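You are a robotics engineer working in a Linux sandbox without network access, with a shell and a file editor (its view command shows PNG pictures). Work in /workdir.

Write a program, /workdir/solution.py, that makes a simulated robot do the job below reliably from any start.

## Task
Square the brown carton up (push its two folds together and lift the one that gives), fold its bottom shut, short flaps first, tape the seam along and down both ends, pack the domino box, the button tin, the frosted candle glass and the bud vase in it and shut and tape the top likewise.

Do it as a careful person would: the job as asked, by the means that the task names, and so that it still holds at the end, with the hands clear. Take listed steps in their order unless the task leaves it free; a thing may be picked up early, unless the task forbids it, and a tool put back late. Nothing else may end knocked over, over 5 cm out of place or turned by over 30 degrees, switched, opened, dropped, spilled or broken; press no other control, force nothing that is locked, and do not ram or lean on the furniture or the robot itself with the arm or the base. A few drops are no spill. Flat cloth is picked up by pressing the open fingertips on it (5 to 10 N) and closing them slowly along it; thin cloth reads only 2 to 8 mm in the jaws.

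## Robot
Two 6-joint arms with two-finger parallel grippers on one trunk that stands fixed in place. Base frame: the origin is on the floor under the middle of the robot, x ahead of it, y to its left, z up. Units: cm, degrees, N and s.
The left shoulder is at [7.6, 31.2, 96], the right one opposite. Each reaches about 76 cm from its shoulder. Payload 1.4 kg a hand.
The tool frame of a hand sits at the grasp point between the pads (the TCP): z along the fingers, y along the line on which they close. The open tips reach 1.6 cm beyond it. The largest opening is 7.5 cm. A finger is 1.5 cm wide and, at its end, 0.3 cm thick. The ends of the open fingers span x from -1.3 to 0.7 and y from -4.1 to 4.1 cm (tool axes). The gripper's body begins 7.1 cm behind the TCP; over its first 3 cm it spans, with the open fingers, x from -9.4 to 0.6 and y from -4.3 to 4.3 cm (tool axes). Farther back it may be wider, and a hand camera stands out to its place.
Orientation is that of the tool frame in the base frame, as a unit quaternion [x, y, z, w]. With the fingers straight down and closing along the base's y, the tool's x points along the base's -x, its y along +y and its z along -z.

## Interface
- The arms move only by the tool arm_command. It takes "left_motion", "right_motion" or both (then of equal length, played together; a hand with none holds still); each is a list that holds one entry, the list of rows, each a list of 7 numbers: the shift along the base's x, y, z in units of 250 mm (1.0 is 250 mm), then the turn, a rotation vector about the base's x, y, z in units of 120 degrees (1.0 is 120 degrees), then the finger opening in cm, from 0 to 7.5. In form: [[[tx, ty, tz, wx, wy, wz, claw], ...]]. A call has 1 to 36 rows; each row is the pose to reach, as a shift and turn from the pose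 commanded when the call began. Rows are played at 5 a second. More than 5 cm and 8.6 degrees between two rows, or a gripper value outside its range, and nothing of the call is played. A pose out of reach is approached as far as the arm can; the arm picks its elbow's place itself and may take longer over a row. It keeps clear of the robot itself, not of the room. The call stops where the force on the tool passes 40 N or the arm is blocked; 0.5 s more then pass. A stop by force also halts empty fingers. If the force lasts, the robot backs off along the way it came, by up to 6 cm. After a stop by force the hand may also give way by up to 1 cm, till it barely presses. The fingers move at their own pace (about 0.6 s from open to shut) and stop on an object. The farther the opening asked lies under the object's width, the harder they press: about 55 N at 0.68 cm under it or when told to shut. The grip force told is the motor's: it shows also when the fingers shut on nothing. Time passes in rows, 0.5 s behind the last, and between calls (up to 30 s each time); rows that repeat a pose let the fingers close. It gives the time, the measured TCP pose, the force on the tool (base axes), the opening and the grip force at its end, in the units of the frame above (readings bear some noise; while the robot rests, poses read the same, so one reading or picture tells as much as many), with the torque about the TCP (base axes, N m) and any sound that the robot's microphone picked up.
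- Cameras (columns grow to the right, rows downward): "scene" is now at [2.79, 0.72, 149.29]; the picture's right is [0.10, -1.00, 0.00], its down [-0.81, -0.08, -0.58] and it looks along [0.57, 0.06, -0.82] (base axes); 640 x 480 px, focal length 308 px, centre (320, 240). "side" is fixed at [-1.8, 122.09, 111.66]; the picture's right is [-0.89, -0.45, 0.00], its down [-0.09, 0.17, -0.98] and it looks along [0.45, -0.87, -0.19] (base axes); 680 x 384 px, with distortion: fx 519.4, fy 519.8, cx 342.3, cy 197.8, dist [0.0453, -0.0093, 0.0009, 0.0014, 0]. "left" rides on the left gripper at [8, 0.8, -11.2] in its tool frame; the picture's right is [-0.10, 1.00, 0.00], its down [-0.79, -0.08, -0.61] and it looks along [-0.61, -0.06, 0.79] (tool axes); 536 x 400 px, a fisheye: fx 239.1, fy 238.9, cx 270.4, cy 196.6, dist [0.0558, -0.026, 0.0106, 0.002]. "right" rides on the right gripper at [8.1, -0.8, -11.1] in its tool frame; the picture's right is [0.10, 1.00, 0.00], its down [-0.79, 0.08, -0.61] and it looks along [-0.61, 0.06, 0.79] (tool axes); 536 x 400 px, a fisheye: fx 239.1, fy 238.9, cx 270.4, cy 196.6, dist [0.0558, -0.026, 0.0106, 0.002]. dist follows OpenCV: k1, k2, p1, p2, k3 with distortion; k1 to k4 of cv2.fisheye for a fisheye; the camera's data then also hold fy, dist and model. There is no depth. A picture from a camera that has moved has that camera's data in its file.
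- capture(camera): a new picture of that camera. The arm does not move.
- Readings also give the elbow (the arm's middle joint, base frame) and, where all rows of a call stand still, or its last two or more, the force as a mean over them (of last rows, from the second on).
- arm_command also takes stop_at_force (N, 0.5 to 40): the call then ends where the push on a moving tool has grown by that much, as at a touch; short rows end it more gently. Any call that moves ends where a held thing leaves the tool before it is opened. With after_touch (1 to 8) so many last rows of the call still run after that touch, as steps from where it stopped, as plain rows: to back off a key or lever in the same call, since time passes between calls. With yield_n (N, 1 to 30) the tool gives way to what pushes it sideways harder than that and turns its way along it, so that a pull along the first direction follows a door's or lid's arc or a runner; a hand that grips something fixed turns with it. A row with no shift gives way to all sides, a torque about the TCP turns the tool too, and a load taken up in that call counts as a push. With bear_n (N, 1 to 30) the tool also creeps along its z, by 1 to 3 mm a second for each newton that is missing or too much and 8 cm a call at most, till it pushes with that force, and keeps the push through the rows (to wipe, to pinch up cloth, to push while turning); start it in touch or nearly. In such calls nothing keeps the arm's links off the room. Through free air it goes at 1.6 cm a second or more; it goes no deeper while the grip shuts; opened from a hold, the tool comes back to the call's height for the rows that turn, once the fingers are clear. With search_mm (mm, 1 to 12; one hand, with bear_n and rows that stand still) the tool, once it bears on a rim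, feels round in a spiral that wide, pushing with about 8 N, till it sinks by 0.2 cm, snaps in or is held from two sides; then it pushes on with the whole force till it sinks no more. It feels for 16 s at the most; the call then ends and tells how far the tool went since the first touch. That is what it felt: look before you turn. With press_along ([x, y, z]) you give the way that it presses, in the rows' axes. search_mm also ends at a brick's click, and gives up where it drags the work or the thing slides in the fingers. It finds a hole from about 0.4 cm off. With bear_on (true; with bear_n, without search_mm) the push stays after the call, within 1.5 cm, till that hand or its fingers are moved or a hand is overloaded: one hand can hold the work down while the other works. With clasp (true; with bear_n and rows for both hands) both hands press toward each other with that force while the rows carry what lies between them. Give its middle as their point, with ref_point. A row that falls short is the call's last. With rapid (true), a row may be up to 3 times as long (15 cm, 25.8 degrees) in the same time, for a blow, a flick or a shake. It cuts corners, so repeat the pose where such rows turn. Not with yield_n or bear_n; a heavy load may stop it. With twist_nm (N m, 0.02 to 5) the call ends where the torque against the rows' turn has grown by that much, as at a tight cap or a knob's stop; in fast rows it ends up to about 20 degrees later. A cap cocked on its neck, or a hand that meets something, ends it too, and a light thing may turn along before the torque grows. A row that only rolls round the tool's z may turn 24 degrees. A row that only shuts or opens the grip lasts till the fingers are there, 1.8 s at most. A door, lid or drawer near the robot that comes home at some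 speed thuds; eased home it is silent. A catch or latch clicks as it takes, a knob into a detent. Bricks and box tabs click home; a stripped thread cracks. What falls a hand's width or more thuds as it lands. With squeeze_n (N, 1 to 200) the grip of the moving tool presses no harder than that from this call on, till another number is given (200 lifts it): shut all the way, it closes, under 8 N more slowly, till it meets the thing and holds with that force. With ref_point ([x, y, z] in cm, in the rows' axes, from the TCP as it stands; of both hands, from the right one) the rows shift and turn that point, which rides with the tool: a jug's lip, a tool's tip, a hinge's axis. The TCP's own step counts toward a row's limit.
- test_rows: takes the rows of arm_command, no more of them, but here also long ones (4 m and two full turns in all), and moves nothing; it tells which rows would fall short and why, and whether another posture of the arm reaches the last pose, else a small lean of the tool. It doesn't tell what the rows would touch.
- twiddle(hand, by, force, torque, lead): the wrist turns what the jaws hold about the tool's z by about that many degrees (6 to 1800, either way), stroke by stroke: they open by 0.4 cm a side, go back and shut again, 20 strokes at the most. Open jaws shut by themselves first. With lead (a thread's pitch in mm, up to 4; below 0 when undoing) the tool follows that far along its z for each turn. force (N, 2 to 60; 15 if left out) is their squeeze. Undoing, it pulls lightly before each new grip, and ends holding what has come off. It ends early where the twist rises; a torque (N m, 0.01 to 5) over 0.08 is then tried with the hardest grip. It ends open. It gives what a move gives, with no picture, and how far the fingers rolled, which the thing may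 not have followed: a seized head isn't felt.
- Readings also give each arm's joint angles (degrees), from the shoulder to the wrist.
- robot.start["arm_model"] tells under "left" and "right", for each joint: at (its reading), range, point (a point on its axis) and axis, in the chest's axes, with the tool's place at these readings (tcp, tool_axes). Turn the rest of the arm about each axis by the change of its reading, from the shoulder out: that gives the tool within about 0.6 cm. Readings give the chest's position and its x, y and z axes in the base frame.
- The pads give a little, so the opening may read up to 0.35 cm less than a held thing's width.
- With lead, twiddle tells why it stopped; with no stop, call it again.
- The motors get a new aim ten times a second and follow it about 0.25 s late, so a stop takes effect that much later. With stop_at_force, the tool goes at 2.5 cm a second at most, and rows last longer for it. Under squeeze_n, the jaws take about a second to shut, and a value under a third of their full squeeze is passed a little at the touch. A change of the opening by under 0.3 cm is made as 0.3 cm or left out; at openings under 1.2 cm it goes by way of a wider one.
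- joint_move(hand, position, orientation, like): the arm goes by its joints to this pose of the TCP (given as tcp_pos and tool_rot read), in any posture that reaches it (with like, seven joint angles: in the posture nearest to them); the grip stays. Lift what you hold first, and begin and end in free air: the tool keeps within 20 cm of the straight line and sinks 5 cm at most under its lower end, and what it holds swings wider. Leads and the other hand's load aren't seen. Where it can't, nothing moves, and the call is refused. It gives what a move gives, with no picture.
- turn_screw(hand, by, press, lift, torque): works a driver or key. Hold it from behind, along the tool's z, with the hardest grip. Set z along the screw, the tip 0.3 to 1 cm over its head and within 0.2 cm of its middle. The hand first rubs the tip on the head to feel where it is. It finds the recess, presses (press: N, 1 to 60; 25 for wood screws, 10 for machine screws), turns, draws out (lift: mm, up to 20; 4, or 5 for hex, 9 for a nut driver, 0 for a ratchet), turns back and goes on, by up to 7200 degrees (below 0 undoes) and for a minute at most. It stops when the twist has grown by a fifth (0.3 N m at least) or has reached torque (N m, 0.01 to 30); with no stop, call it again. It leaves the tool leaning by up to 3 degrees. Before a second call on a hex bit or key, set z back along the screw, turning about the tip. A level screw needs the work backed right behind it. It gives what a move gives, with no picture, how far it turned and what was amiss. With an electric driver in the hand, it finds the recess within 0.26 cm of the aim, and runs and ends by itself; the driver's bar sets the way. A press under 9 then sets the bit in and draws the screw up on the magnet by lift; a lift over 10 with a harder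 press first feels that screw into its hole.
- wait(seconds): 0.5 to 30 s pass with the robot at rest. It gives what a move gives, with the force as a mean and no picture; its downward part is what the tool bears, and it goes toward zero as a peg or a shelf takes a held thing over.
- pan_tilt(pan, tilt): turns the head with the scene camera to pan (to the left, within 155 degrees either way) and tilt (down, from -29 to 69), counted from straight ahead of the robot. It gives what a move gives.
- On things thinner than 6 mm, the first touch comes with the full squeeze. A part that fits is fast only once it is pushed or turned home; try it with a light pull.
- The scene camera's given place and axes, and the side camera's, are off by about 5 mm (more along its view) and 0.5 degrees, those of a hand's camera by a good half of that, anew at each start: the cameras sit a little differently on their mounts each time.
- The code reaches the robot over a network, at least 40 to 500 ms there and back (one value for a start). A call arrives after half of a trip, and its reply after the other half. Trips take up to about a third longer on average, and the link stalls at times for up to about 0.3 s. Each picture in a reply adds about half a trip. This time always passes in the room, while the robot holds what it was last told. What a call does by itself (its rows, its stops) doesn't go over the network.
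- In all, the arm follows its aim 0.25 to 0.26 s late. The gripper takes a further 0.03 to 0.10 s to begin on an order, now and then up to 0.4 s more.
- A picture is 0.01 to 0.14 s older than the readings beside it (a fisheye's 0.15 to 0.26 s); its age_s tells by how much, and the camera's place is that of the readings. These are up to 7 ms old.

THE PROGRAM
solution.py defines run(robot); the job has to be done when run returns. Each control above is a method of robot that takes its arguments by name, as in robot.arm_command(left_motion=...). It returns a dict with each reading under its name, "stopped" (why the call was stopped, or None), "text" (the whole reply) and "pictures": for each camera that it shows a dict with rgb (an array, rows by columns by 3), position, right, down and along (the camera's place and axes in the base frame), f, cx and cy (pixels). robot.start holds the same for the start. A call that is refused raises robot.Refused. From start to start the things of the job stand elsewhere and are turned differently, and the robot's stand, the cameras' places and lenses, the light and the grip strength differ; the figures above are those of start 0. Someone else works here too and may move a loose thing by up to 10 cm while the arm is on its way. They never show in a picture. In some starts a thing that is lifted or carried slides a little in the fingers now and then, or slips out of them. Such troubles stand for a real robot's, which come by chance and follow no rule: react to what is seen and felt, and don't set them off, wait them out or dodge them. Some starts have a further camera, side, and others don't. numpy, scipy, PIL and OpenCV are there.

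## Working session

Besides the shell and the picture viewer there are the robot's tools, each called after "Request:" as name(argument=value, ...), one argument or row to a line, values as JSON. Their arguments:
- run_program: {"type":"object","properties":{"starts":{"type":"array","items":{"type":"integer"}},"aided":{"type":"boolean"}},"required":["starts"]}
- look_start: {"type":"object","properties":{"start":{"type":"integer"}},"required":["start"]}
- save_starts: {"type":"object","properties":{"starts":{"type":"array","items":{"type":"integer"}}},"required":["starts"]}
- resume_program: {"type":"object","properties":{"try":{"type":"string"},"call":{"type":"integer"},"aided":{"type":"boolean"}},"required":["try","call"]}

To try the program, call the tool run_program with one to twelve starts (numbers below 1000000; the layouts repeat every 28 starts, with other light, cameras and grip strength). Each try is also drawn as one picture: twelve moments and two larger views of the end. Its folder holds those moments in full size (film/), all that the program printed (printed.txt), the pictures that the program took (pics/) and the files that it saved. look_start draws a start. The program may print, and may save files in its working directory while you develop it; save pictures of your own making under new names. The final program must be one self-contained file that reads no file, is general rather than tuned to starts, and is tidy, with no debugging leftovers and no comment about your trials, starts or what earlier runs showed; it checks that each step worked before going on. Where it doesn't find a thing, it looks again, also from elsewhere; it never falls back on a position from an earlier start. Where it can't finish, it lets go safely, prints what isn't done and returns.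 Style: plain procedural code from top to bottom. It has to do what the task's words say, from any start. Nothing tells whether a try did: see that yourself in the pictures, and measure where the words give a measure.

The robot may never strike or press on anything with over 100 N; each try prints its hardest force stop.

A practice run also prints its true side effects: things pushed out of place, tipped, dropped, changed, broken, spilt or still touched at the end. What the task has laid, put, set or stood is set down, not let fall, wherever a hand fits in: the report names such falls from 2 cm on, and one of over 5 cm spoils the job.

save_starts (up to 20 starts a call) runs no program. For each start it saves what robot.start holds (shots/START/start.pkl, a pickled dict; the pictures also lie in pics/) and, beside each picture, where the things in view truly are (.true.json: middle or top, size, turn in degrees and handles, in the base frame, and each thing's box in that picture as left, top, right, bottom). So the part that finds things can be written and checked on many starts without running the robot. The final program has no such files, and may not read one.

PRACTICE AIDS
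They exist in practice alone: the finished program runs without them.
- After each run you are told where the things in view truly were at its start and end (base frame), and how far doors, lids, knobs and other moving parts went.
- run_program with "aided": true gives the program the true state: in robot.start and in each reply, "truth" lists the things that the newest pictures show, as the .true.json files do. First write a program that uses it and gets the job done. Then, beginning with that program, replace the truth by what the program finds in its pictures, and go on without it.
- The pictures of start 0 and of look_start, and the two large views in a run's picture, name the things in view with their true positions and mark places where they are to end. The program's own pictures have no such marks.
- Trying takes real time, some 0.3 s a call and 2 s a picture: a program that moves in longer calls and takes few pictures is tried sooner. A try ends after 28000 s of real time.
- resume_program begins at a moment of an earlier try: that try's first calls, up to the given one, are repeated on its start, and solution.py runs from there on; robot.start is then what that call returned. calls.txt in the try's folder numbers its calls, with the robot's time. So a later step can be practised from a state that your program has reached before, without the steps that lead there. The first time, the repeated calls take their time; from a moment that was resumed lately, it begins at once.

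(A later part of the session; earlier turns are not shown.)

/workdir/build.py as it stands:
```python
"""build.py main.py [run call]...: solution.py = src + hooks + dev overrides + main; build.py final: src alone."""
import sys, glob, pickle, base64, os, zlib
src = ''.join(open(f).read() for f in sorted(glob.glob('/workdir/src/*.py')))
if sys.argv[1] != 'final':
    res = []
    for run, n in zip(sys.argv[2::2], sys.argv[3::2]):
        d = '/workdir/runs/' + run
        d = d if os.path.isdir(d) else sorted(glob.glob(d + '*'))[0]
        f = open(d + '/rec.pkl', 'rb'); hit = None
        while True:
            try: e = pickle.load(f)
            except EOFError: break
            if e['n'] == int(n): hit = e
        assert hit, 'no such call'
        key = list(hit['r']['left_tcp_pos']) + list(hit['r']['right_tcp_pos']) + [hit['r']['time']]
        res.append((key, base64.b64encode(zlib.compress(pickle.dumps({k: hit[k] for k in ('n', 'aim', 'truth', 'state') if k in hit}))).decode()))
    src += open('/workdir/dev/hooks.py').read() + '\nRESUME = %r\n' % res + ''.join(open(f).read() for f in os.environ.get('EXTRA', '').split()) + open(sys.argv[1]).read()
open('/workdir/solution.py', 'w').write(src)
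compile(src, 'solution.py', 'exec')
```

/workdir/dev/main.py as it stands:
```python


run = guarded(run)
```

```bash
cd /workdir && cat src/40_carton.py src/42_turn.py
```

```text
# ---------------------------------------------------------------- making up the carton

def drag(middle, to, spin):
    """Presses on the flat carton with both hands and slides it over the table. A hand that trails pulls harder."""
    def spot(hand, f):
        return middle + f * (to - middle) + rot(Z, (f - 0.5) * spin) @ Y * 10 * SIDE[hand] + Z

    def hand_at(hand, f, up=0.0, push=0 * Z):
        outward = spot(hand, f) - vec(6, 30 * SIDE[hand], TABLE + 1)
        return tips_at(hand, spot(hand, f) + up * Z, leaning(unit(outward), 8), 0, push)
    move(**{hand: swing(hand, hand_at(hand, 0, 16)) for hand in SIDE})
    move(**{hand: hand_at(hand, 0, 2.5) for hand in SIDE})
    move(**{hand: hand_at(hand, 0, 0, -6 * Z) for hand in SIDE}, speed=4)
    landed = {hand: fingertips(hand) - spot(hand, 0) for hand in SIDE}
    pull = {hand: capped(spot(hand, 1) - spot(hand, 0), 3) for hand in SIDE}
    for f in (0.25, 0.5, 0.75, 1, 1, 1):
        move(**{hand: hand_at(hand, f, 0, pull[hand] - 6.5 * Z) for hand in SIDE}, speed=7)
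        for hand in SIDE:
            pull[hand] = capped(pull[hand] + vec(0.9, 0.9, 0) * (spot(hand, f) + landed[hand] - fingertips(hand)), 6)
    move(**{hand: [hand_at(hand, 1, 0, -4 * Z), hand_at(hand, 1, 2), hand_at(hand, 1, 16)] for hand in SIDE}, speed=15)


def square_up(middle, A, widths):
    """Pushes the two folds together and lifts the right one, which gives.

    The lower finger of each hand rests on the table, so the opening sets the height at which the upper one meets
    its fold."""
    along = A[:, 1]
    R = {hand: A @ rot(X, -28 * SIDE[hand]) @ DOWN for hand in SIDE}
    width = dict(zip(SIDE, widths))

    def before(hand, up):
        return tips_at(hand, middle + SIDE[hand] * (20.5 + 0.44 * width[hand]) * along + up * Z, R[hand], width[hand])

    def pushing(hand, p, push):
        return (*loaded(hand, p, R[hand], push), width[hand])

    def arc(angle):
        return right + 15 * (along * (1 - cos(angle)) + Z * sin(angle))

    def squeeze(*steps):
        move(left=[pushing('left', left, -force * along - 5 * Z) for angle, force in steps],
             right=[pushing('right', arc(angle), force * unit(left - arc(angle))) for angle, force in steps], speed=7)
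        angles()
    move(**{hand: swing(hand, before(hand, 17)) for hand in SIDE})
    move(**{hand: before(hand, 2.4) for hand in SIDE})
    move(**{hand: before(hand, -0.4) for hand in SIDE}, speed=3)
    left, right = (pose(hand)[0] for hand in SIDE)
    move(left=pushing('left', left, -along - 5 * Z),
         right=[pushing('right', right + far * along, 2.5 * along - 3 * Z) for far in (0, 4.2)], speed=4)
    left, right = (vec(*pose(hand)[0][:2], p[2]) for hand, p in zip(SIDE, (left, right)))
    squeeze((0, 12), (3, 22), (10, 22), (16, 16), (24, 13))
    squeeze((32, 11), (44, 9), (56, 7), (70, 6), (84, 5))
    squeeze((70, 2), (55, 1), (42, 0))
    move(right=[shifted('right', 4 * Z - 3 * along), shifted('right', 9 * Z - 4 * along)],
         left=[before('left', 2), before('left', 17)], speed=12)


def pinch(hand, force):
    """Shuts the fingers on one layer of card."""
    width = grip(hand, 0, force); angles()
    if not 0.12 < width < 0.55:
        raise Trouble('a flap was missed')


def flap_grip(root, A, slope, lean=54):
    """The right hand's pose on the flap that points to the robot from root and rises by slope."""
    d = A @ rot(Y, slope) @ X
    return root - 5.0 * d, frame(d * cos(lean) + A[:, 1] * sin(lean), d)


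def stand_up(root, A, end):
    """Pinches the upper bottom flap of the lying carton and stands it bottom up. The hand keeps its hold.

    The wrist cannot come level with the flap, so the hand rises while it shuts and the carton tilts into its grip."""
    B, R = A @ rot(Y, 42), flap_grip(root, A, 42)[1]

    def under(ahead, up, width):
        return root + A @ vec(ahead - 7.5, 0, up) + B @ vec(2.8, 0, width / 2), R, width
    move(right=swing('right', under(-6, 9, 7.5)))
    move(right=[under(-5.5, 0.7, 7.5), under(0.3, 0.3, 7.5), under(0.3, 0.5, 4.4)], speed=7); angles()
    move(right=[under(1.5, 3.5, 3.2), under(2.7, 6.5, 2.2), under(4, 9.5, 0), under(5, 12.5, 0)], speed=8, squeeze_n=200); angles()
    pinch('right', 200)
    move(right=[(*flap_grip(vec(*root[:2], TABLE + 22), A, 65), 0), (*flap_grip(end + vec(-5, 0, 5), np.eye(3), 90), 0),
                (*flap_grip(end + vec(-1, 0, 3), np.eye(3), 95), 0)], speed=8, turn=30); angles()
    move(right=[(*flap_grip(end + by, np.eye(3), slope), 0) for by, slope in ((vec(-1, 0, 1), 97), (-0.3 * Z, 95))], speed=4); angles()


# ---------------------------------------------------------------- folding flaps

def hinge(mid, A, side):
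    """The middle of an upper flap's crease, and the way out from it."""
    return mid + A @ (side * vec(7.67, 11.17, 0)) + Z * (5.1 if side[0] else 4.7), A @ side


def astride(hand, root, out, toward, lean, width, up=5.0, roll=0.0, push=(0, 0, 0)):
    """The pose with a finger on either side of a standing flap, rolled inward about its crease."""
    Q = rot(np.cross(out, Z), roll)
    return tips_at(hand, root + up * Q[:, 2], Q @ leaning(toward, lean), width, push)


def facing(hand, root, out, inward, up, lean, sideways=0.0, down=0.0, width=4.0):
    """The pose of a hand that comes from outside a wall, with its fingertips so far inward and up from the crease."""
    return tips_at(hand, root - inward * out + up * Z, leaning(-out, lean), width, -sideways * out - down * Z)


def on_flap(hand, root, out, angle, lean, force, width=4.0):
    """The pose with the fingertips on a flap that is folded in by angle, pushing square to it."""
    c, s, slope = cos(angle), sin(angle), max(angle, 24)
    return facing(hand, root, out, 5.7 * s - 0.5 * c, 5.7 * c + 0.5 * s, lean, force * cos(slope), force * sin(slope), width)


def push_flap(hand, root, out, angle, goal, leans, backing):
    """Pushes a flap on from an angle to the goal: harder where it holds back, farther out where the fingertips slip.

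    The hand's lean goes from the first of the leans to the second; backing gives the other hand's pose for a force
    and its slope. Gives the force that was needed at the end."""
    force, slip = 3.0, 0.0
    for _ in range(24):
        ahead = angle + 12
        aim = root + slip * (Z * cos(angle) - out * sin(angle))
        move(**{hand: on_flap(hand, aim, out, ahead, np.interp(ahead, (42, 80), leans), force),
                OTHER[hand]: backing(force, max(ahead, 24))}, speed=6); angles()
        tip = fingertips(hand) - root
        angle, lever = bearing((tip[2], -tip @ out)) + 5, np.hypot(tip[2], tip @ out)
        force, slip = max(2.0, force + 0.13 * (ahead - angle)), np.clip(slip + 0.5 * (5.4 - lever), 0, 2)
        print('    push', angle, force, lever, slip)
        if force > 15 or lever < 2.5:
            break
        if angle > goal:
            return force
    raise Trouble('a flap is stuck')


def take_far_flap(root, A, end):
    """Pinches the far flap of the carton that stands bottom up, and slides it into place. The hand keeps its hold."""
    p, R = flap_grip(root, A, 90)
    ajar = p + 1.5 * A[:, 0]
    move(right=swing('right', (ajar + 8 * Z, R, 7.5)))
    move(right=[(ajar, R, 7.5), (p, R, 3)], speed=7)
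    pinch('right', 200)
    move(right=(*flap_grip(end, np.eye(3), 95), 0), speed=6, turn=25)


def bend_walls(mid, shear):
    """With the right hand still on the far flap: takes the near one, and bends the walls over so that they stay open.

    The left hand goes in at the flap's middle, where the tube is wide, and opens it as it slides toward the corner."""
    def holds(shear, force=0.0, width=0.0, along=6.0, lean=42, up=4.5):
        across, push = 7.67 * rot(Z, shear) @ X, force * rot(Z, shear) @ Y
        return dict(left=astride('left', mid - across + vec(0, along, 5.1), -X, -Y, lean, width, up, push=-push),
                    right=(*loaded('right', *flap_grip(mid + across + 4.9 * Z, np.eye(3), 96), push), 0))

    def go(*steps, **how):
        move(**{hand: [holds(*step)[hand] for step in steps] for hand in SIDE}, **how); angles()
    move(left=swing('left', holds(shear, 0, 7.5, -0.5, 25, 11)['left']))
    go((shear, 0, 7.5, -0.5, 25), speed=8)
    go((max(shear, -48), 0, 2.6, 0, 25), (-32, 0, 1.6, 4, 36), (-28, 0, 1.6), speed=6)
    pinch('left', 200)
    go((-25, 2), (-10, 3), (10, 4), (28, 5), (45, 5), speed=5)
    go((30, 2), (15, 0), (0, 0), speed=5)
    grip('left', 5)
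    move(left=holds(0, 0, 5, up=12)['left'], speed=10); angles()


def fold_first(mid, angle):
    """With the right hand still on the far flap: sets the walls square, and folds the left flap, which keeps them so.

    A flap that still stands is first rolled in between the long ones in a pinch. Then it is pushed near the held
    corner. If it jams, the right hand rocks the tube to and fro through its square shape."""
    sway = itertools.cycle((-1, 1))

    def anchor(slope, push=0.0):
        return (*loaded('right', *flap_grip(mid + vec(7.67, 0, 4.9), np.eye(3), slope), push * vec(-0.4, 0.5, 0)), 0)
    root, out = hinge(mid, np.eye(3), Y)
    if angle < 16:
        flap = ('left', root + 2.8 * X, out, X, 50)
        ajar = ('left', root + 2.8 * X + (1 - 3.75 * sin(angle)) * out, out, X, 50, 7.5)
        move(left=swing('left', astride(*ajar, up=12)), right=anchor(99))
        move(left=astride(*ajar), speed=10)
        move(left=[astride(*flap, 4), astride(*flap, 2)], speed=4)
        pinch('left', 40)
        for roll in (16, 26, 35, 43):
            move(left=astride(*flap, 0, roll=roll), speed=6, turn=25); angles()
            if np.linalg.norm(rotvec(pose('left')[1] @ AIM['left'][1].T)) > 4.5:
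                break
        move(left=[astride(*flap, width, up, 0.45 * roll) for width, up in ((0, 5), (4, 5), (4, 12))], speed=8); angles()
    corner = root + 2.8 * X
    move(left=swing('left', facing('left', corner, out, -1, 11, 42)) + [facing('left', corner, out, -1, 5.8, 42)], right=anchor(97))
    push_flap('left', corner, out, 8, 72, (43, 43), lambda force, _: anchor(97, force * next(sway) if force > 4.5 else 0))
    move(left=[on_flap('left', corner, out, 35, 42, 0), facing('left', corner, out, 1, 10, 40)], right=anchor(97), speed=10); angles()
    crease_down(mid - 2 * X, np.eye(3), left=135)
    grip('right', 4)
    move(right=shifted('right', vec(0, -5, 6)), speed=12)


def fold(hand, mid, A, side, lean=42):
    """Pushes a flap over with one hand while the other, at this lean, backs the opposite wall.

    Till the crease has given, the hand is kept upright, so that its sloping side bears on the flap's rim."""
    other, (root, out), wall = OTHER[hand], hinge(mid, A, side), hinge(mid, A, -side)

    def backing(force, slope=0.0):
        return facing(other, *wall, -0.5, -1.2, lean, force * cos(slope), width=6)
    above, beside = facing(other, *wall, -4.5, 11, lean, width=6), facing(other, *wall, -3, -1.2, lean, width=6)
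    move(**{hand: swing(hand, facing(hand, root, out, -6, 11, 25)), other: swing(other, above)})
    move(**{hand: facing(hand, root, out, -5.5, 5.6, 16), other: beside})
    move(**{hand: on_flap(hand, root, out, -20, 11, 0), other: backing(0.5)}, speed=6)
    force = push_flap(hand, root, out, -20, 68, (10, 37), backing)
    move(**{hand: on_flap(hand, root - 0.4 * out, out, 92, 38, max(8, force + 2.5)), other: backing(0.5)}, speed=6); angles()
    move(**{hand: [on_flap(hand, root, out, 50, 45, 0), facing(hand, root, out, -2, 11, 45)], other: [beside, above]}, speed=12)
    angles()


def crease_down(mid, A, **depths):
    """Each of the named hands bends the half folded short flap on its side so far down; bent far, it stays level."""
    flaps = {hand: (hand, *hinge(mid, A, SIDE[hand] * Y)) for hand in depths}
    down = ((35, 42, 0), (60, 40, 1), (80, 38, 3), (97, 36, 4), (115, 32, 4), (135, 26, 4))
    move(**{hand: swing(hand, facing(*flaps[hand], 1, 10, 40)) for hand in depths})
    move(**{hand: [on_flap(*flaps[hand], *step) for step in down if step[0] <= depths[hand]] for hand in depths}, speed=6); angles()
    for hand in depths:
        if depths[hand] > 135:
            move(**{hand: [on_flap(*flaps[hand], *step) for step in ((152, 15, 4), (depths[hand], 9, 4))]}, speed=6); angles()
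            move(**{hand: [on_flap(*flaps[hand], *step) for step in ((152, 15, 1), (130, 27, 1))]}, speed=10)
    move(**{hand: [on_flap(*flaps[hand], *step, 0) for step in ((min(depths[hand] * 0.8, 110), 32), (75, 36), (40, 40))]
            + [facing(*flaps[hand], -4, 12, 40)] for hand in depths}, speed=12); angles()


def turn_carton(mid, A, to, B):
    """Pinches the near long flap with the left hand, and slides and turns the carton over the table."""
    def on_way(f, width, up=5.0):
        Q = turned(f * rotvec(B @ A.T)) @ A
        root, out = hinge(mid + f * (to - mid), Q, -X)
        return astride('left', root + 4 * Q[:, 1], out, -Q[:, 1], 42, width, up)
    move(left=swing('left', on_way(0, 7, 11)))
    move(left=on_way(0, 7, 4), speed=8)
    pinch('left', 40)
    move(left=[on_way(f, 0, 4.2) for f in (0.25, 0.5, 0.75, 1)], speed=8, turn=25); angles()
    grip('left', 5); angles()
    move(left=on_way(1, 5, 12), speed=10)


def catch_short(mid, A):
    """Keeps the left flap down with one hand, and rolls the far flap in over it with the other."""
    short, (root, out) = ('left', *hinge(mid, A, Y)), hinge(mid, A, X)
    flap = ('right', root - 7.5 * A[:, 1], out, A[:, 1], 62)
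    move(left=swing('left', facing(*short, 1, 10, 45)), right=swing('right', astride(*flap, 7, 11)))
    move(left=[on_flap(*short, *step) for step in ((45, 48, 0), (75, 46, 1), (88, 45, 2))], right=astride(*flap, 7, 4.5), speed=7); angles()
    pinch('right', 200)
    for roll in (20, 40, 55, 64):
        move(right=astride(*flap, 0, 4.5, roll, push=-3 * Z - 2 * out), speed=6, turn=25); angles()
    move(right=[astride(*flap, 0, 4.5, 36), astride(*flap, 3, 4.5, 34), astride(*flap, 3, 12, 25)], speed=8); angles()
    move(left=[on_flap(*short, 60, 45, 0), facing(*short, -3, 11, 45)], speed=10); angles()


# ---------------------------------------------------------------- turning the carton over

def on_corner(hand, at, Q, pitch, gap, push):
    """The pose with the outer pad on a long wall, so far from the point at; the other finger is before the end wall."""
    s = SIDE[hand]
    B = Q @ rot(Y, pitch) @ rot(Z, -42 * s)
    R = frame(B[:, 0], -B[:, 2])
    tip = at + s * gap * Q[:, 1]
    p = tip - 1.6 * B[:, 0] - 3.0 * s * B[:, 1]
    return (*loaded(hand, p, R, push * (0.1 * Z - s * Q[:, 1]), R.T @ (tip - p)), 6.0)


def steer(mid, A, to, B):
    """Takes the long walls of the folded carton between the hands' outer pads, and slides and turns it over the table."""
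    def at(hand, f, up, gap, push):
        Q = turned(f * rotvec(B @ A.T)) @ A @ rot(Z, -90)
        return on_corner(hand, mid + f * (to - mid) + up * Z, Q, 70, gap, push)

    def go(*steps, **how):
        move(**{hand: [at(hand, *step) for step in steps] for hand in SIDE}, **how); body()
    move(**{hand: swing(hand, at(hand, 0, 15, 11, 0)) + [at(hand, 0, 7, 10.5, 0)] for hand in SIDE})
    go((0, 3.2, 10, 0), (0, 3.2, 7.9, 0), (0, 3.2, 7.9, 4), speed=5)
    go(*[(f, 3.2, 7.9, 4) for f in (0.25, 0.5, 0.75, 1, 1)], speed=6, turn=20)
    go((1, 3.2, 7.9, 0), (1, 3.6, 10, 0), (1, 15, 11, 0), speed=10)


def tip_over(mid, A, to):
    """Lifts the near end of the bottom-up carton between both hands, and stands the carton on its far end."""
    Q = A @ rot(Z, -90)
    ahead = Q[:, 0]

    def go(*steps, **how):
        move(**{hand: [on_corner(hand, at, Q, *step) for at, *step in steps] for hand in SIDE}, **how)
    start, end = mid - 7.3 * ahead + 0.5 * Z, vec(*to[:2], TABLE + 18.7)
    move(**{hand: swing(hand, on_corner(hand, start - 3 * ahead + 12 * Z, Q, 45, 11, 0)) for hand in SIDE})
    go((start - 2.5 * ahead + 4 * Z, 25, 10, 0), speed=10)
    go((start - 2.3 * ahead + 0.5 * Z, 16, 9.7, 0), speed=6)
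    go(*[(start + 0.5 * ahead, 14, gap, push) for gap, push in ((9, 0), (7.9, 0), (7.9, 4))], speed=4); body()
    for f, up in ((0.1, 4), (0.3, 7), (0.5, 8), (0.75, 6), (1, 2.5)):
        go((start + f * (end - start) + up * Z, 14 + 76 * f, 7.9, 4.5), speed=8, turn=25); body()
    go((end - 0.5 * Z, 90, 7.9, 4), speed=4); body()
    go((end, 90, 7.9, 0), (end + Z, 90, 10, 0), (end + 9 * Z, 70, 14, 0), speed=6); body()


def set_upright(root, A, to):
    """Pinches the upper short flap of the carton that stands on its end, and sets the carton on its bottom."""
    p, R = flap_grip(root, A, 8, 35)
    back = p - 7 * R[:, 2]
    move(right=swing('right', (back + 6 * Z, R, 7.5)))
    move(right=[(back + 0.5 * Z, R, 7.5), (p + 0.5 * Z, R, 7.5)], speed=8); body()
    pinch('right', 30); body()
    B, half = rot(Z, -90), rot(Z, (bearing(A[:, 0]) - 90) / 2)
    end = vec(*to[:2], TABLE + 10.05) + 11.17 * B[:, 0]
    steps = ((root + 5 * Z, A, 20), ((root + end) / 2 + 10 * Z, half, 60), (end + 6 * Z, B, 95))
    for step in steps:
        move(right=(*flap_grip(*step, 35), 0), speed=8, turn=30); body()
    move(right=(*flap_grip(end - 0.4 * Z, B, 92, 35), 0), speed=4); body()
    grip('right', 4)
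    move(right=shifted('right', 8 * Z), speed=10); body()
```

```bash
cd /workdir && cat src/45_tape.py
```

```text
# ---------------------------------------------------------------- the tape gun

# Points in the gun's own axes: toward its nose, toward its roll, and up as it lies on the table.
HANDLE = vec(-5.3, -1.72, -0.7)
ROLLER = vec(14.1, -5.1, 0)
# The two holds on the gun: the point that is gripped, and the tool's axes.
CARRYING = (vec(-8.5, -1.72, -0.7), DOWN)
WORKING = (HANDLE, rot(Y, -10) @ DOWN @ rot(Z, 180))


def gun_grasp(place, point, axes):
    B = rot(Z, place[1])
    return vec(*place[0][:2], TABLE + 2.6) + B @ point, B @ axes


def gun_at(mid, A, spot, tilt, ahead=0.0, down=0.0, roller=ROLLER):
    """The pose with the roller at a spot (across, along, up) of the carton, pushing along the seam and down.

    Where the arm would be nearly stretched, the gun is tilted less."""
    for slope in tilt - np.arange(11):
        nose, roll = A @ vec(0, -cos(slope), -sin(slope)), A @ vec(0, -sin(slope), cos(slope))
        B = np.column_stack([nose, roll, np.cross(nose, roll)])
        p, R = mid + A @ spot + B @ (HANDLE - roller), B @ WORKING[1]
        if joints_for('right', p, R)[0][2] > 48:
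            break
    return (*loaded('right', p, R, ahead * A[:, 1] - down * Z, WORKING[1].T @ (roller - HANDLE)), 0)


def on_gun(points):
    """Where the arm's readings put these points of the gun in the hand."""
    p, R = pose('right')
    return p + (points - HANDLE) @ WORKING[1] @ R.T


def roller_astray(pic, A):
    """How far from where the arm's readings put it a picture shows the band of yellow tape under the roller."""
    band = on_gun(ROLLER + rounded((0.3, -2.4), (0.3, 2.4), middle=(0.85, -0.7)))
    view = zoomed(pic, band, 5, 220)
    yellow = np.clip(-6 * view['tints'][..., 1] - 2, -1, 1)

    def worth(off):
        inside = paint(view, [band + A @ vec(*off, 0)]) > 0
        return yellow[inside].sum() / max(inside.sum(), 1) - spill(yellow, inside) - 0.003 * np.linalg.norm(off) ** 3
    starts = itertools.product((-2, 0, 2), range(-3, 4))
    off, shows = max((climb(worth, start, vec(0.8, 0.8)) for start in starts), key=lambda found: found[1])
    print('roller', off, shows * 10)
    return vec(*off, 0) * (shows > 0.1)


def tape_missing(mid, A):
    """How many cm of the seam and of the near end show no tape."""
    pic = picture('scene')
    line = [(0, along, 5.6) for along in np.arange(-10.5, 10.6, 0.5)] + [(0, 11.4, up) for up in np.arange(2, 4.6, 0.5)]
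    pixels = project(pic, mid + (np.array(line)[:, None] + np.arange(-1.0, 1.1, 0.5)[:, None] * X) @ A.T).astype(np.float32)
    tape = cv2.remap(likeness(pic['tints'], 'orange').astype(np.float32), pixels[..., 0], pixels[..., 1], cv2.INTER_LINEAR)
    print('tape', ''.join('%d' % np.clip(5 * (v + 1), 0, 9) for v in tape.mean(1)))
    return 0.5 * (tape.mean(1) < 0.3).sum()


def tape(mid, A, strokes):
    """Holds the flaps shut and runs the gun up the far end, along the seam and down the near end.

    The stroke is added to strokes once the far end is taped. Before each edge the push is taken off, or the soft
    arm would fling the roller over it."""
    roller = ROLLER.copy()  # where the roller truly is in the gun's axes, as far as that has been seen and felt
    trim = np.zeros(3)      # how much farther the arm has to be sent to get it to a spot
    sounds = []

    def go(along, up, tilt, ahead=0.0, down=0.0, free=(0, 0)):
        spot, droop = vec(0, along, up), 3 * (roller - ROLLER)[1]
        sounds.append(move(right=gun_at(mid, A, spot + trim, tilt + droop, ahead, down, roller), speed=5, turn=20))
        at = A.T @ (on_gun(roller) - mid)
        trim[:] = np.clip(trim + np.clip(spot - at, -2, 2) * vec(0.4, *free), -2.5, 2.5)
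        roll_log((along, up, tilt, ahead, down), at, trim, sounds[-1] + ' ' + str(roller - ROLLER))
        if abs(at[0]) > 3 or (down > 3 and (at[2] < 4 or at[1] < along - 2.5)):
            raise Trouble('the roller has left the seam')
        return at

    def truly_off(by):
        roller[:] += WORKING[1] @ pose('right')[1].T @ A @ by

    def astride_seam(along, up, down, width, lean, ahead=0.0):
        return tips_at('left', mid + A @ vec(0, along, up), leaning(-A @ rot(Z, -24) @ Y, lean), width, ahead * A[:, 1] - down * Z)

    def beside_seam(across, up, down, lean, ahead=0.0):
        return tips_at('left', mid + A @ vec(across, -2, up), leaning(-A[:, 0], lean), 6, ahead * A[:, 1] - down * Z)

    # Shut the flaps, and see where the carton and the roller have got to.
    move(left=swing('left', astride_seam(5.5, 16, 0, 7.5, 34)))
    move(left=[astride_seam(5.5, *step) for step in ((9.5, 0, 7.5, 34), (7.5, 10, 7.5, 34), (6, 16, 6, 34), (6, 18, 5.5, 34, -1.5))], speed=6); angles()
    move(right=swing('right', gun_at(mid, A, vec(-14, -12, 12), 72)), speed=12, turn=30)
    move(right=gun_at(mid, A, vec(-8.5, -12, 9), 77), speed=5)
    call('wait', seconds=1)
    pic = picture('scene')
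    _, shows, numbers = fit_carton(pic, vec(*carton_numbers()[:4], 90, 90, 90, 90))
    print('held', shows * 10, numbers, numbers[:3] - carton_numbers()[:3])
    if shows < 0.5 or (numbers[4:6].min() < 75 and not strokes):
        raise Trouble('the flaps do not lie shut')
    expect(mid=numbers[:2], turn=numbers[2], flaps=[90, 90, 90, 90])
    mid, A = vec(*numbers[:2], mid[2]), rot(Z, numbers[2]); mark('aim')
    truly_off(roller_astray(pic, A) - (0.25, -0.5, 1.0)[len(strokes) % 3] * X)

    # The far end. Fresh tape is heard to rip off the roll; if it is not, the roller is too far to one side.
    go(-15, 8, 78)
    for dodge in (0, 1.1, -2.2):
        truly_off(dodge * X)
        go(-14.5, 0.4, 84)
        go(-14.5, -0.8, 84, free=(0, 0.6))
        sounds.clear()
        at, up = go(-12.6, -0.8, 84, 7), -0.8
        while at[2] < 3.5 and up < 8:
            up += 1.2 if at[2] < 1.5 else 0.7
            at = go(-12.6, up, 84, 7)
        if 'rip' in ''.join(sounds):
            break
        go(-13.5, up, 84)
    else:
        raise Trouble('the tape does not stick to the far end')
    strokes.append(mid)
    up = min(up, at[2] + 0.5)
    at = go(-12.6, up, 83, 1.5)
    truly_off(np.clip(-12.3 - at[1], -1.5, 1) * (at[1] < -10.6) * Y)
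    while at[2] < 5.8 and up < 12:
        up += 0.8
        at = go(-12.6, up, 83, 1.5)

    # The seam. Halfway, the left hand makes way for the gun.
    for _ in range(6):
        if go(-9.6, 6.9, 80, 0, 0.5, (0.5, 0))[1] > -10.3:
            break
    for along, tilt, down in ((-10.2, 77, 4), (-10.0, 75, 8), (-7.5, 73, 9)):
        go(along, 6.7, tilt, 0, down, (0.6, 0))
    move(left=astride_seam(6, 6, 14, 5.5, 47), speed=6, turn=20)
    at = go(-3, 6.7, 72, 0, 9, (0.6, 0))
    truly_off(vec(-0.15, 0, 6.5 - at[2])); mark('half')
    move(left=[astride_seam(7, 6, 0, 5.5, 47), astride_seam(8, 8.5, 0, 5.5, 47)], speed=8); angles()
    move(left=[shifted('left', 12 * A[:, 0], 6), beside_seam(13, 10, 0, 47)])
    move(left=[beside_seam(*step, 47) for step in ((6, 8, 0), (5.7, 6, 0), (5.7, 6, 17))], speed=6); angles()
    for along, tilt, down in ((3, 55, 9), (7, 46, 9), (10.2, 41, 8)):
        truly_off((6.5 - go(along, 6.7, tilt, 0, down, (0.6, 0))[2]) * Z)

    # The near end, with the left hand back by the seam, and a tilt that brings the blade to the tape.
    move(left=[beside_seam(*step) for step in ((5.7, 6, 0, 47), (5.7, 8, 0, 47), (2, 8, 0, 34), (2, 6, 0, 34), (2, 6, 20, 34),
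                                               (2, 6, 20, 34, 2.5))], speed=8); angles()
    go(11.0, 6.7, 40, 0, 3)
    truly_off(0.55 * X)
    for along, up in ((14.2, 6.9), (14.2, 3.8), (13.4, 3.4)):
        go(along, up, 38, free=(0.6, 0.6 * (up < 5)))
    for up, push in ((3.3, 3), (3.3, 7), (1.5, 7), (0.2, 7), (0.2, 7), (0.2, 7)):
        if go(12.6, up, 38 if up > 3 else 41, -push, 0, (0, 0.6))[2] < 0.7:
            break
    for tilt, push in ((46, 6), (51, 4.5), (55, 3)):
        if 'snap' not in ''.join(sounds).split('rip')[-1]:
            go(12.6, 0.3, tilt, -push)
    move(right=gun_at(mid, A, vec(0, 16, 2), 50, roller=roller), speed=5)
    move(right=[gun_at(mid, A, vec(0, 17, 13), 55), gun_at(mid, A, vec(-15, 9, 14), 48)], speed=12)
    move(left=[beside_seam(*step) for step in ((2, 6, 20, 34), (2, 6, 0, 34), (9, 15, 0, 47))], speed=8); angles()
```

```bash
cd /workdir && head -30 dry.py; python build.py dev/main.py; sed -n 1477p solution.py; ./py dryjob.py 0 2 6 7 19 20 25 2>&1 | tail
```

```text
"""kinematic dry run: perfect robot, records gaps"""
import glob,sys,inspect
from tl import truth,flat_of
exec(''.join(open(f).read() for f in sorted(glob.glob('/workdir/src/*.py'))))
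np.set_printoptions(suppress=True,linewidth=200,precision=1)
_print=print
def nop(*a,**k): pass
angles=body=tell=mark=roll_log=snap=settle=print=nop
def true_aside(*a): return 0
TRACK=[]
def loaded(hand,p,R,push,at=None): return p,R
def pose(hand): return AIM[hand][:2]
def opening(hand): return max(AIM[hand][2],0.3)
def move(left=None,right=None,speed=20.,turn=38.,**how):
    tag=[f.function for f in inspect.stack(0)[1:5]]
    line=[f.lineno for f in inspect.stack(0)[1:3]]
    ways={h:w if isinstance(w,list) else [w] for h,w in (('left',left),('right',right)) if w}
    for k in range(max(map(len,ways.values()))):
        start=dict(AIM); goal={h:w[min(k,len(w)-1)] for h,w in ways.items()}
        n=int(max(rows_apart(start[h],goal[h],2.5,8) for h in ways)+.999) or 1
        for f in np.arange(1,n+1)/n:
            dev=0
            for h in ways:
                p,R=between(start[h],goal[h],f); Q=reachable(h,p,R); AIM[h]=(p,Q,goal[h][2])
                dev=max(dev,np.linalg.norm(rotvec(Q@R.T)))
            TRACK.append((tag,dict(AIM),dev,dict(WORLD),LOAD['right'][0]>5,line))
    return 'rip'
def gun_balls(p,R):
    pts=[(4.2+2.3*cos(a),0.9+2.3*sin(a),0,2.9) for a in range(0,360,45)]+[(u,-1.72,-0.7,1.8) for u in (-13.5,-11,-8,-5,-2)]
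    pts+=[(14.1,-5.1,w,1.3) for w in (-1.7,0,1.7)]+[(12.9,-2.6,w,0.8) for w in (-1.7,1.7)]+[(10,-3,w,1.5) for w in (-1.7,1.5)]
    move(**{hand: swing(hand, (top + 2 * Z, R, 0)) + [(top, R, 0)]}, speed=15)
0 (15, -5) ok 4s se:bud  se:fros drag se:butt | 
2 (15, 0) ok 4s drag se:domi se:butt se:fros | tall shak/square_up@879 1.3
6 (15, 0) ok 4s drag se:domi se:butt se:fros | 
7 (15, -10) ok 16s se:domi se:fros drag draw:butt se:bud  se:butt | carton/take@783 -0.6, carton/shift@761 -0.1
19 (15, -10) ok 4s drag se:butt | dev/put_in@1477 -21.0
20 (15, -10) ok 4s se:butt drag se:fros | tall shak/take@788 1.3, button ti/take@788 1.2, dev/put_in@1477 -21.0
25 (15, -5) ok 4s se:fros drag se:domi se:bud  | 
```

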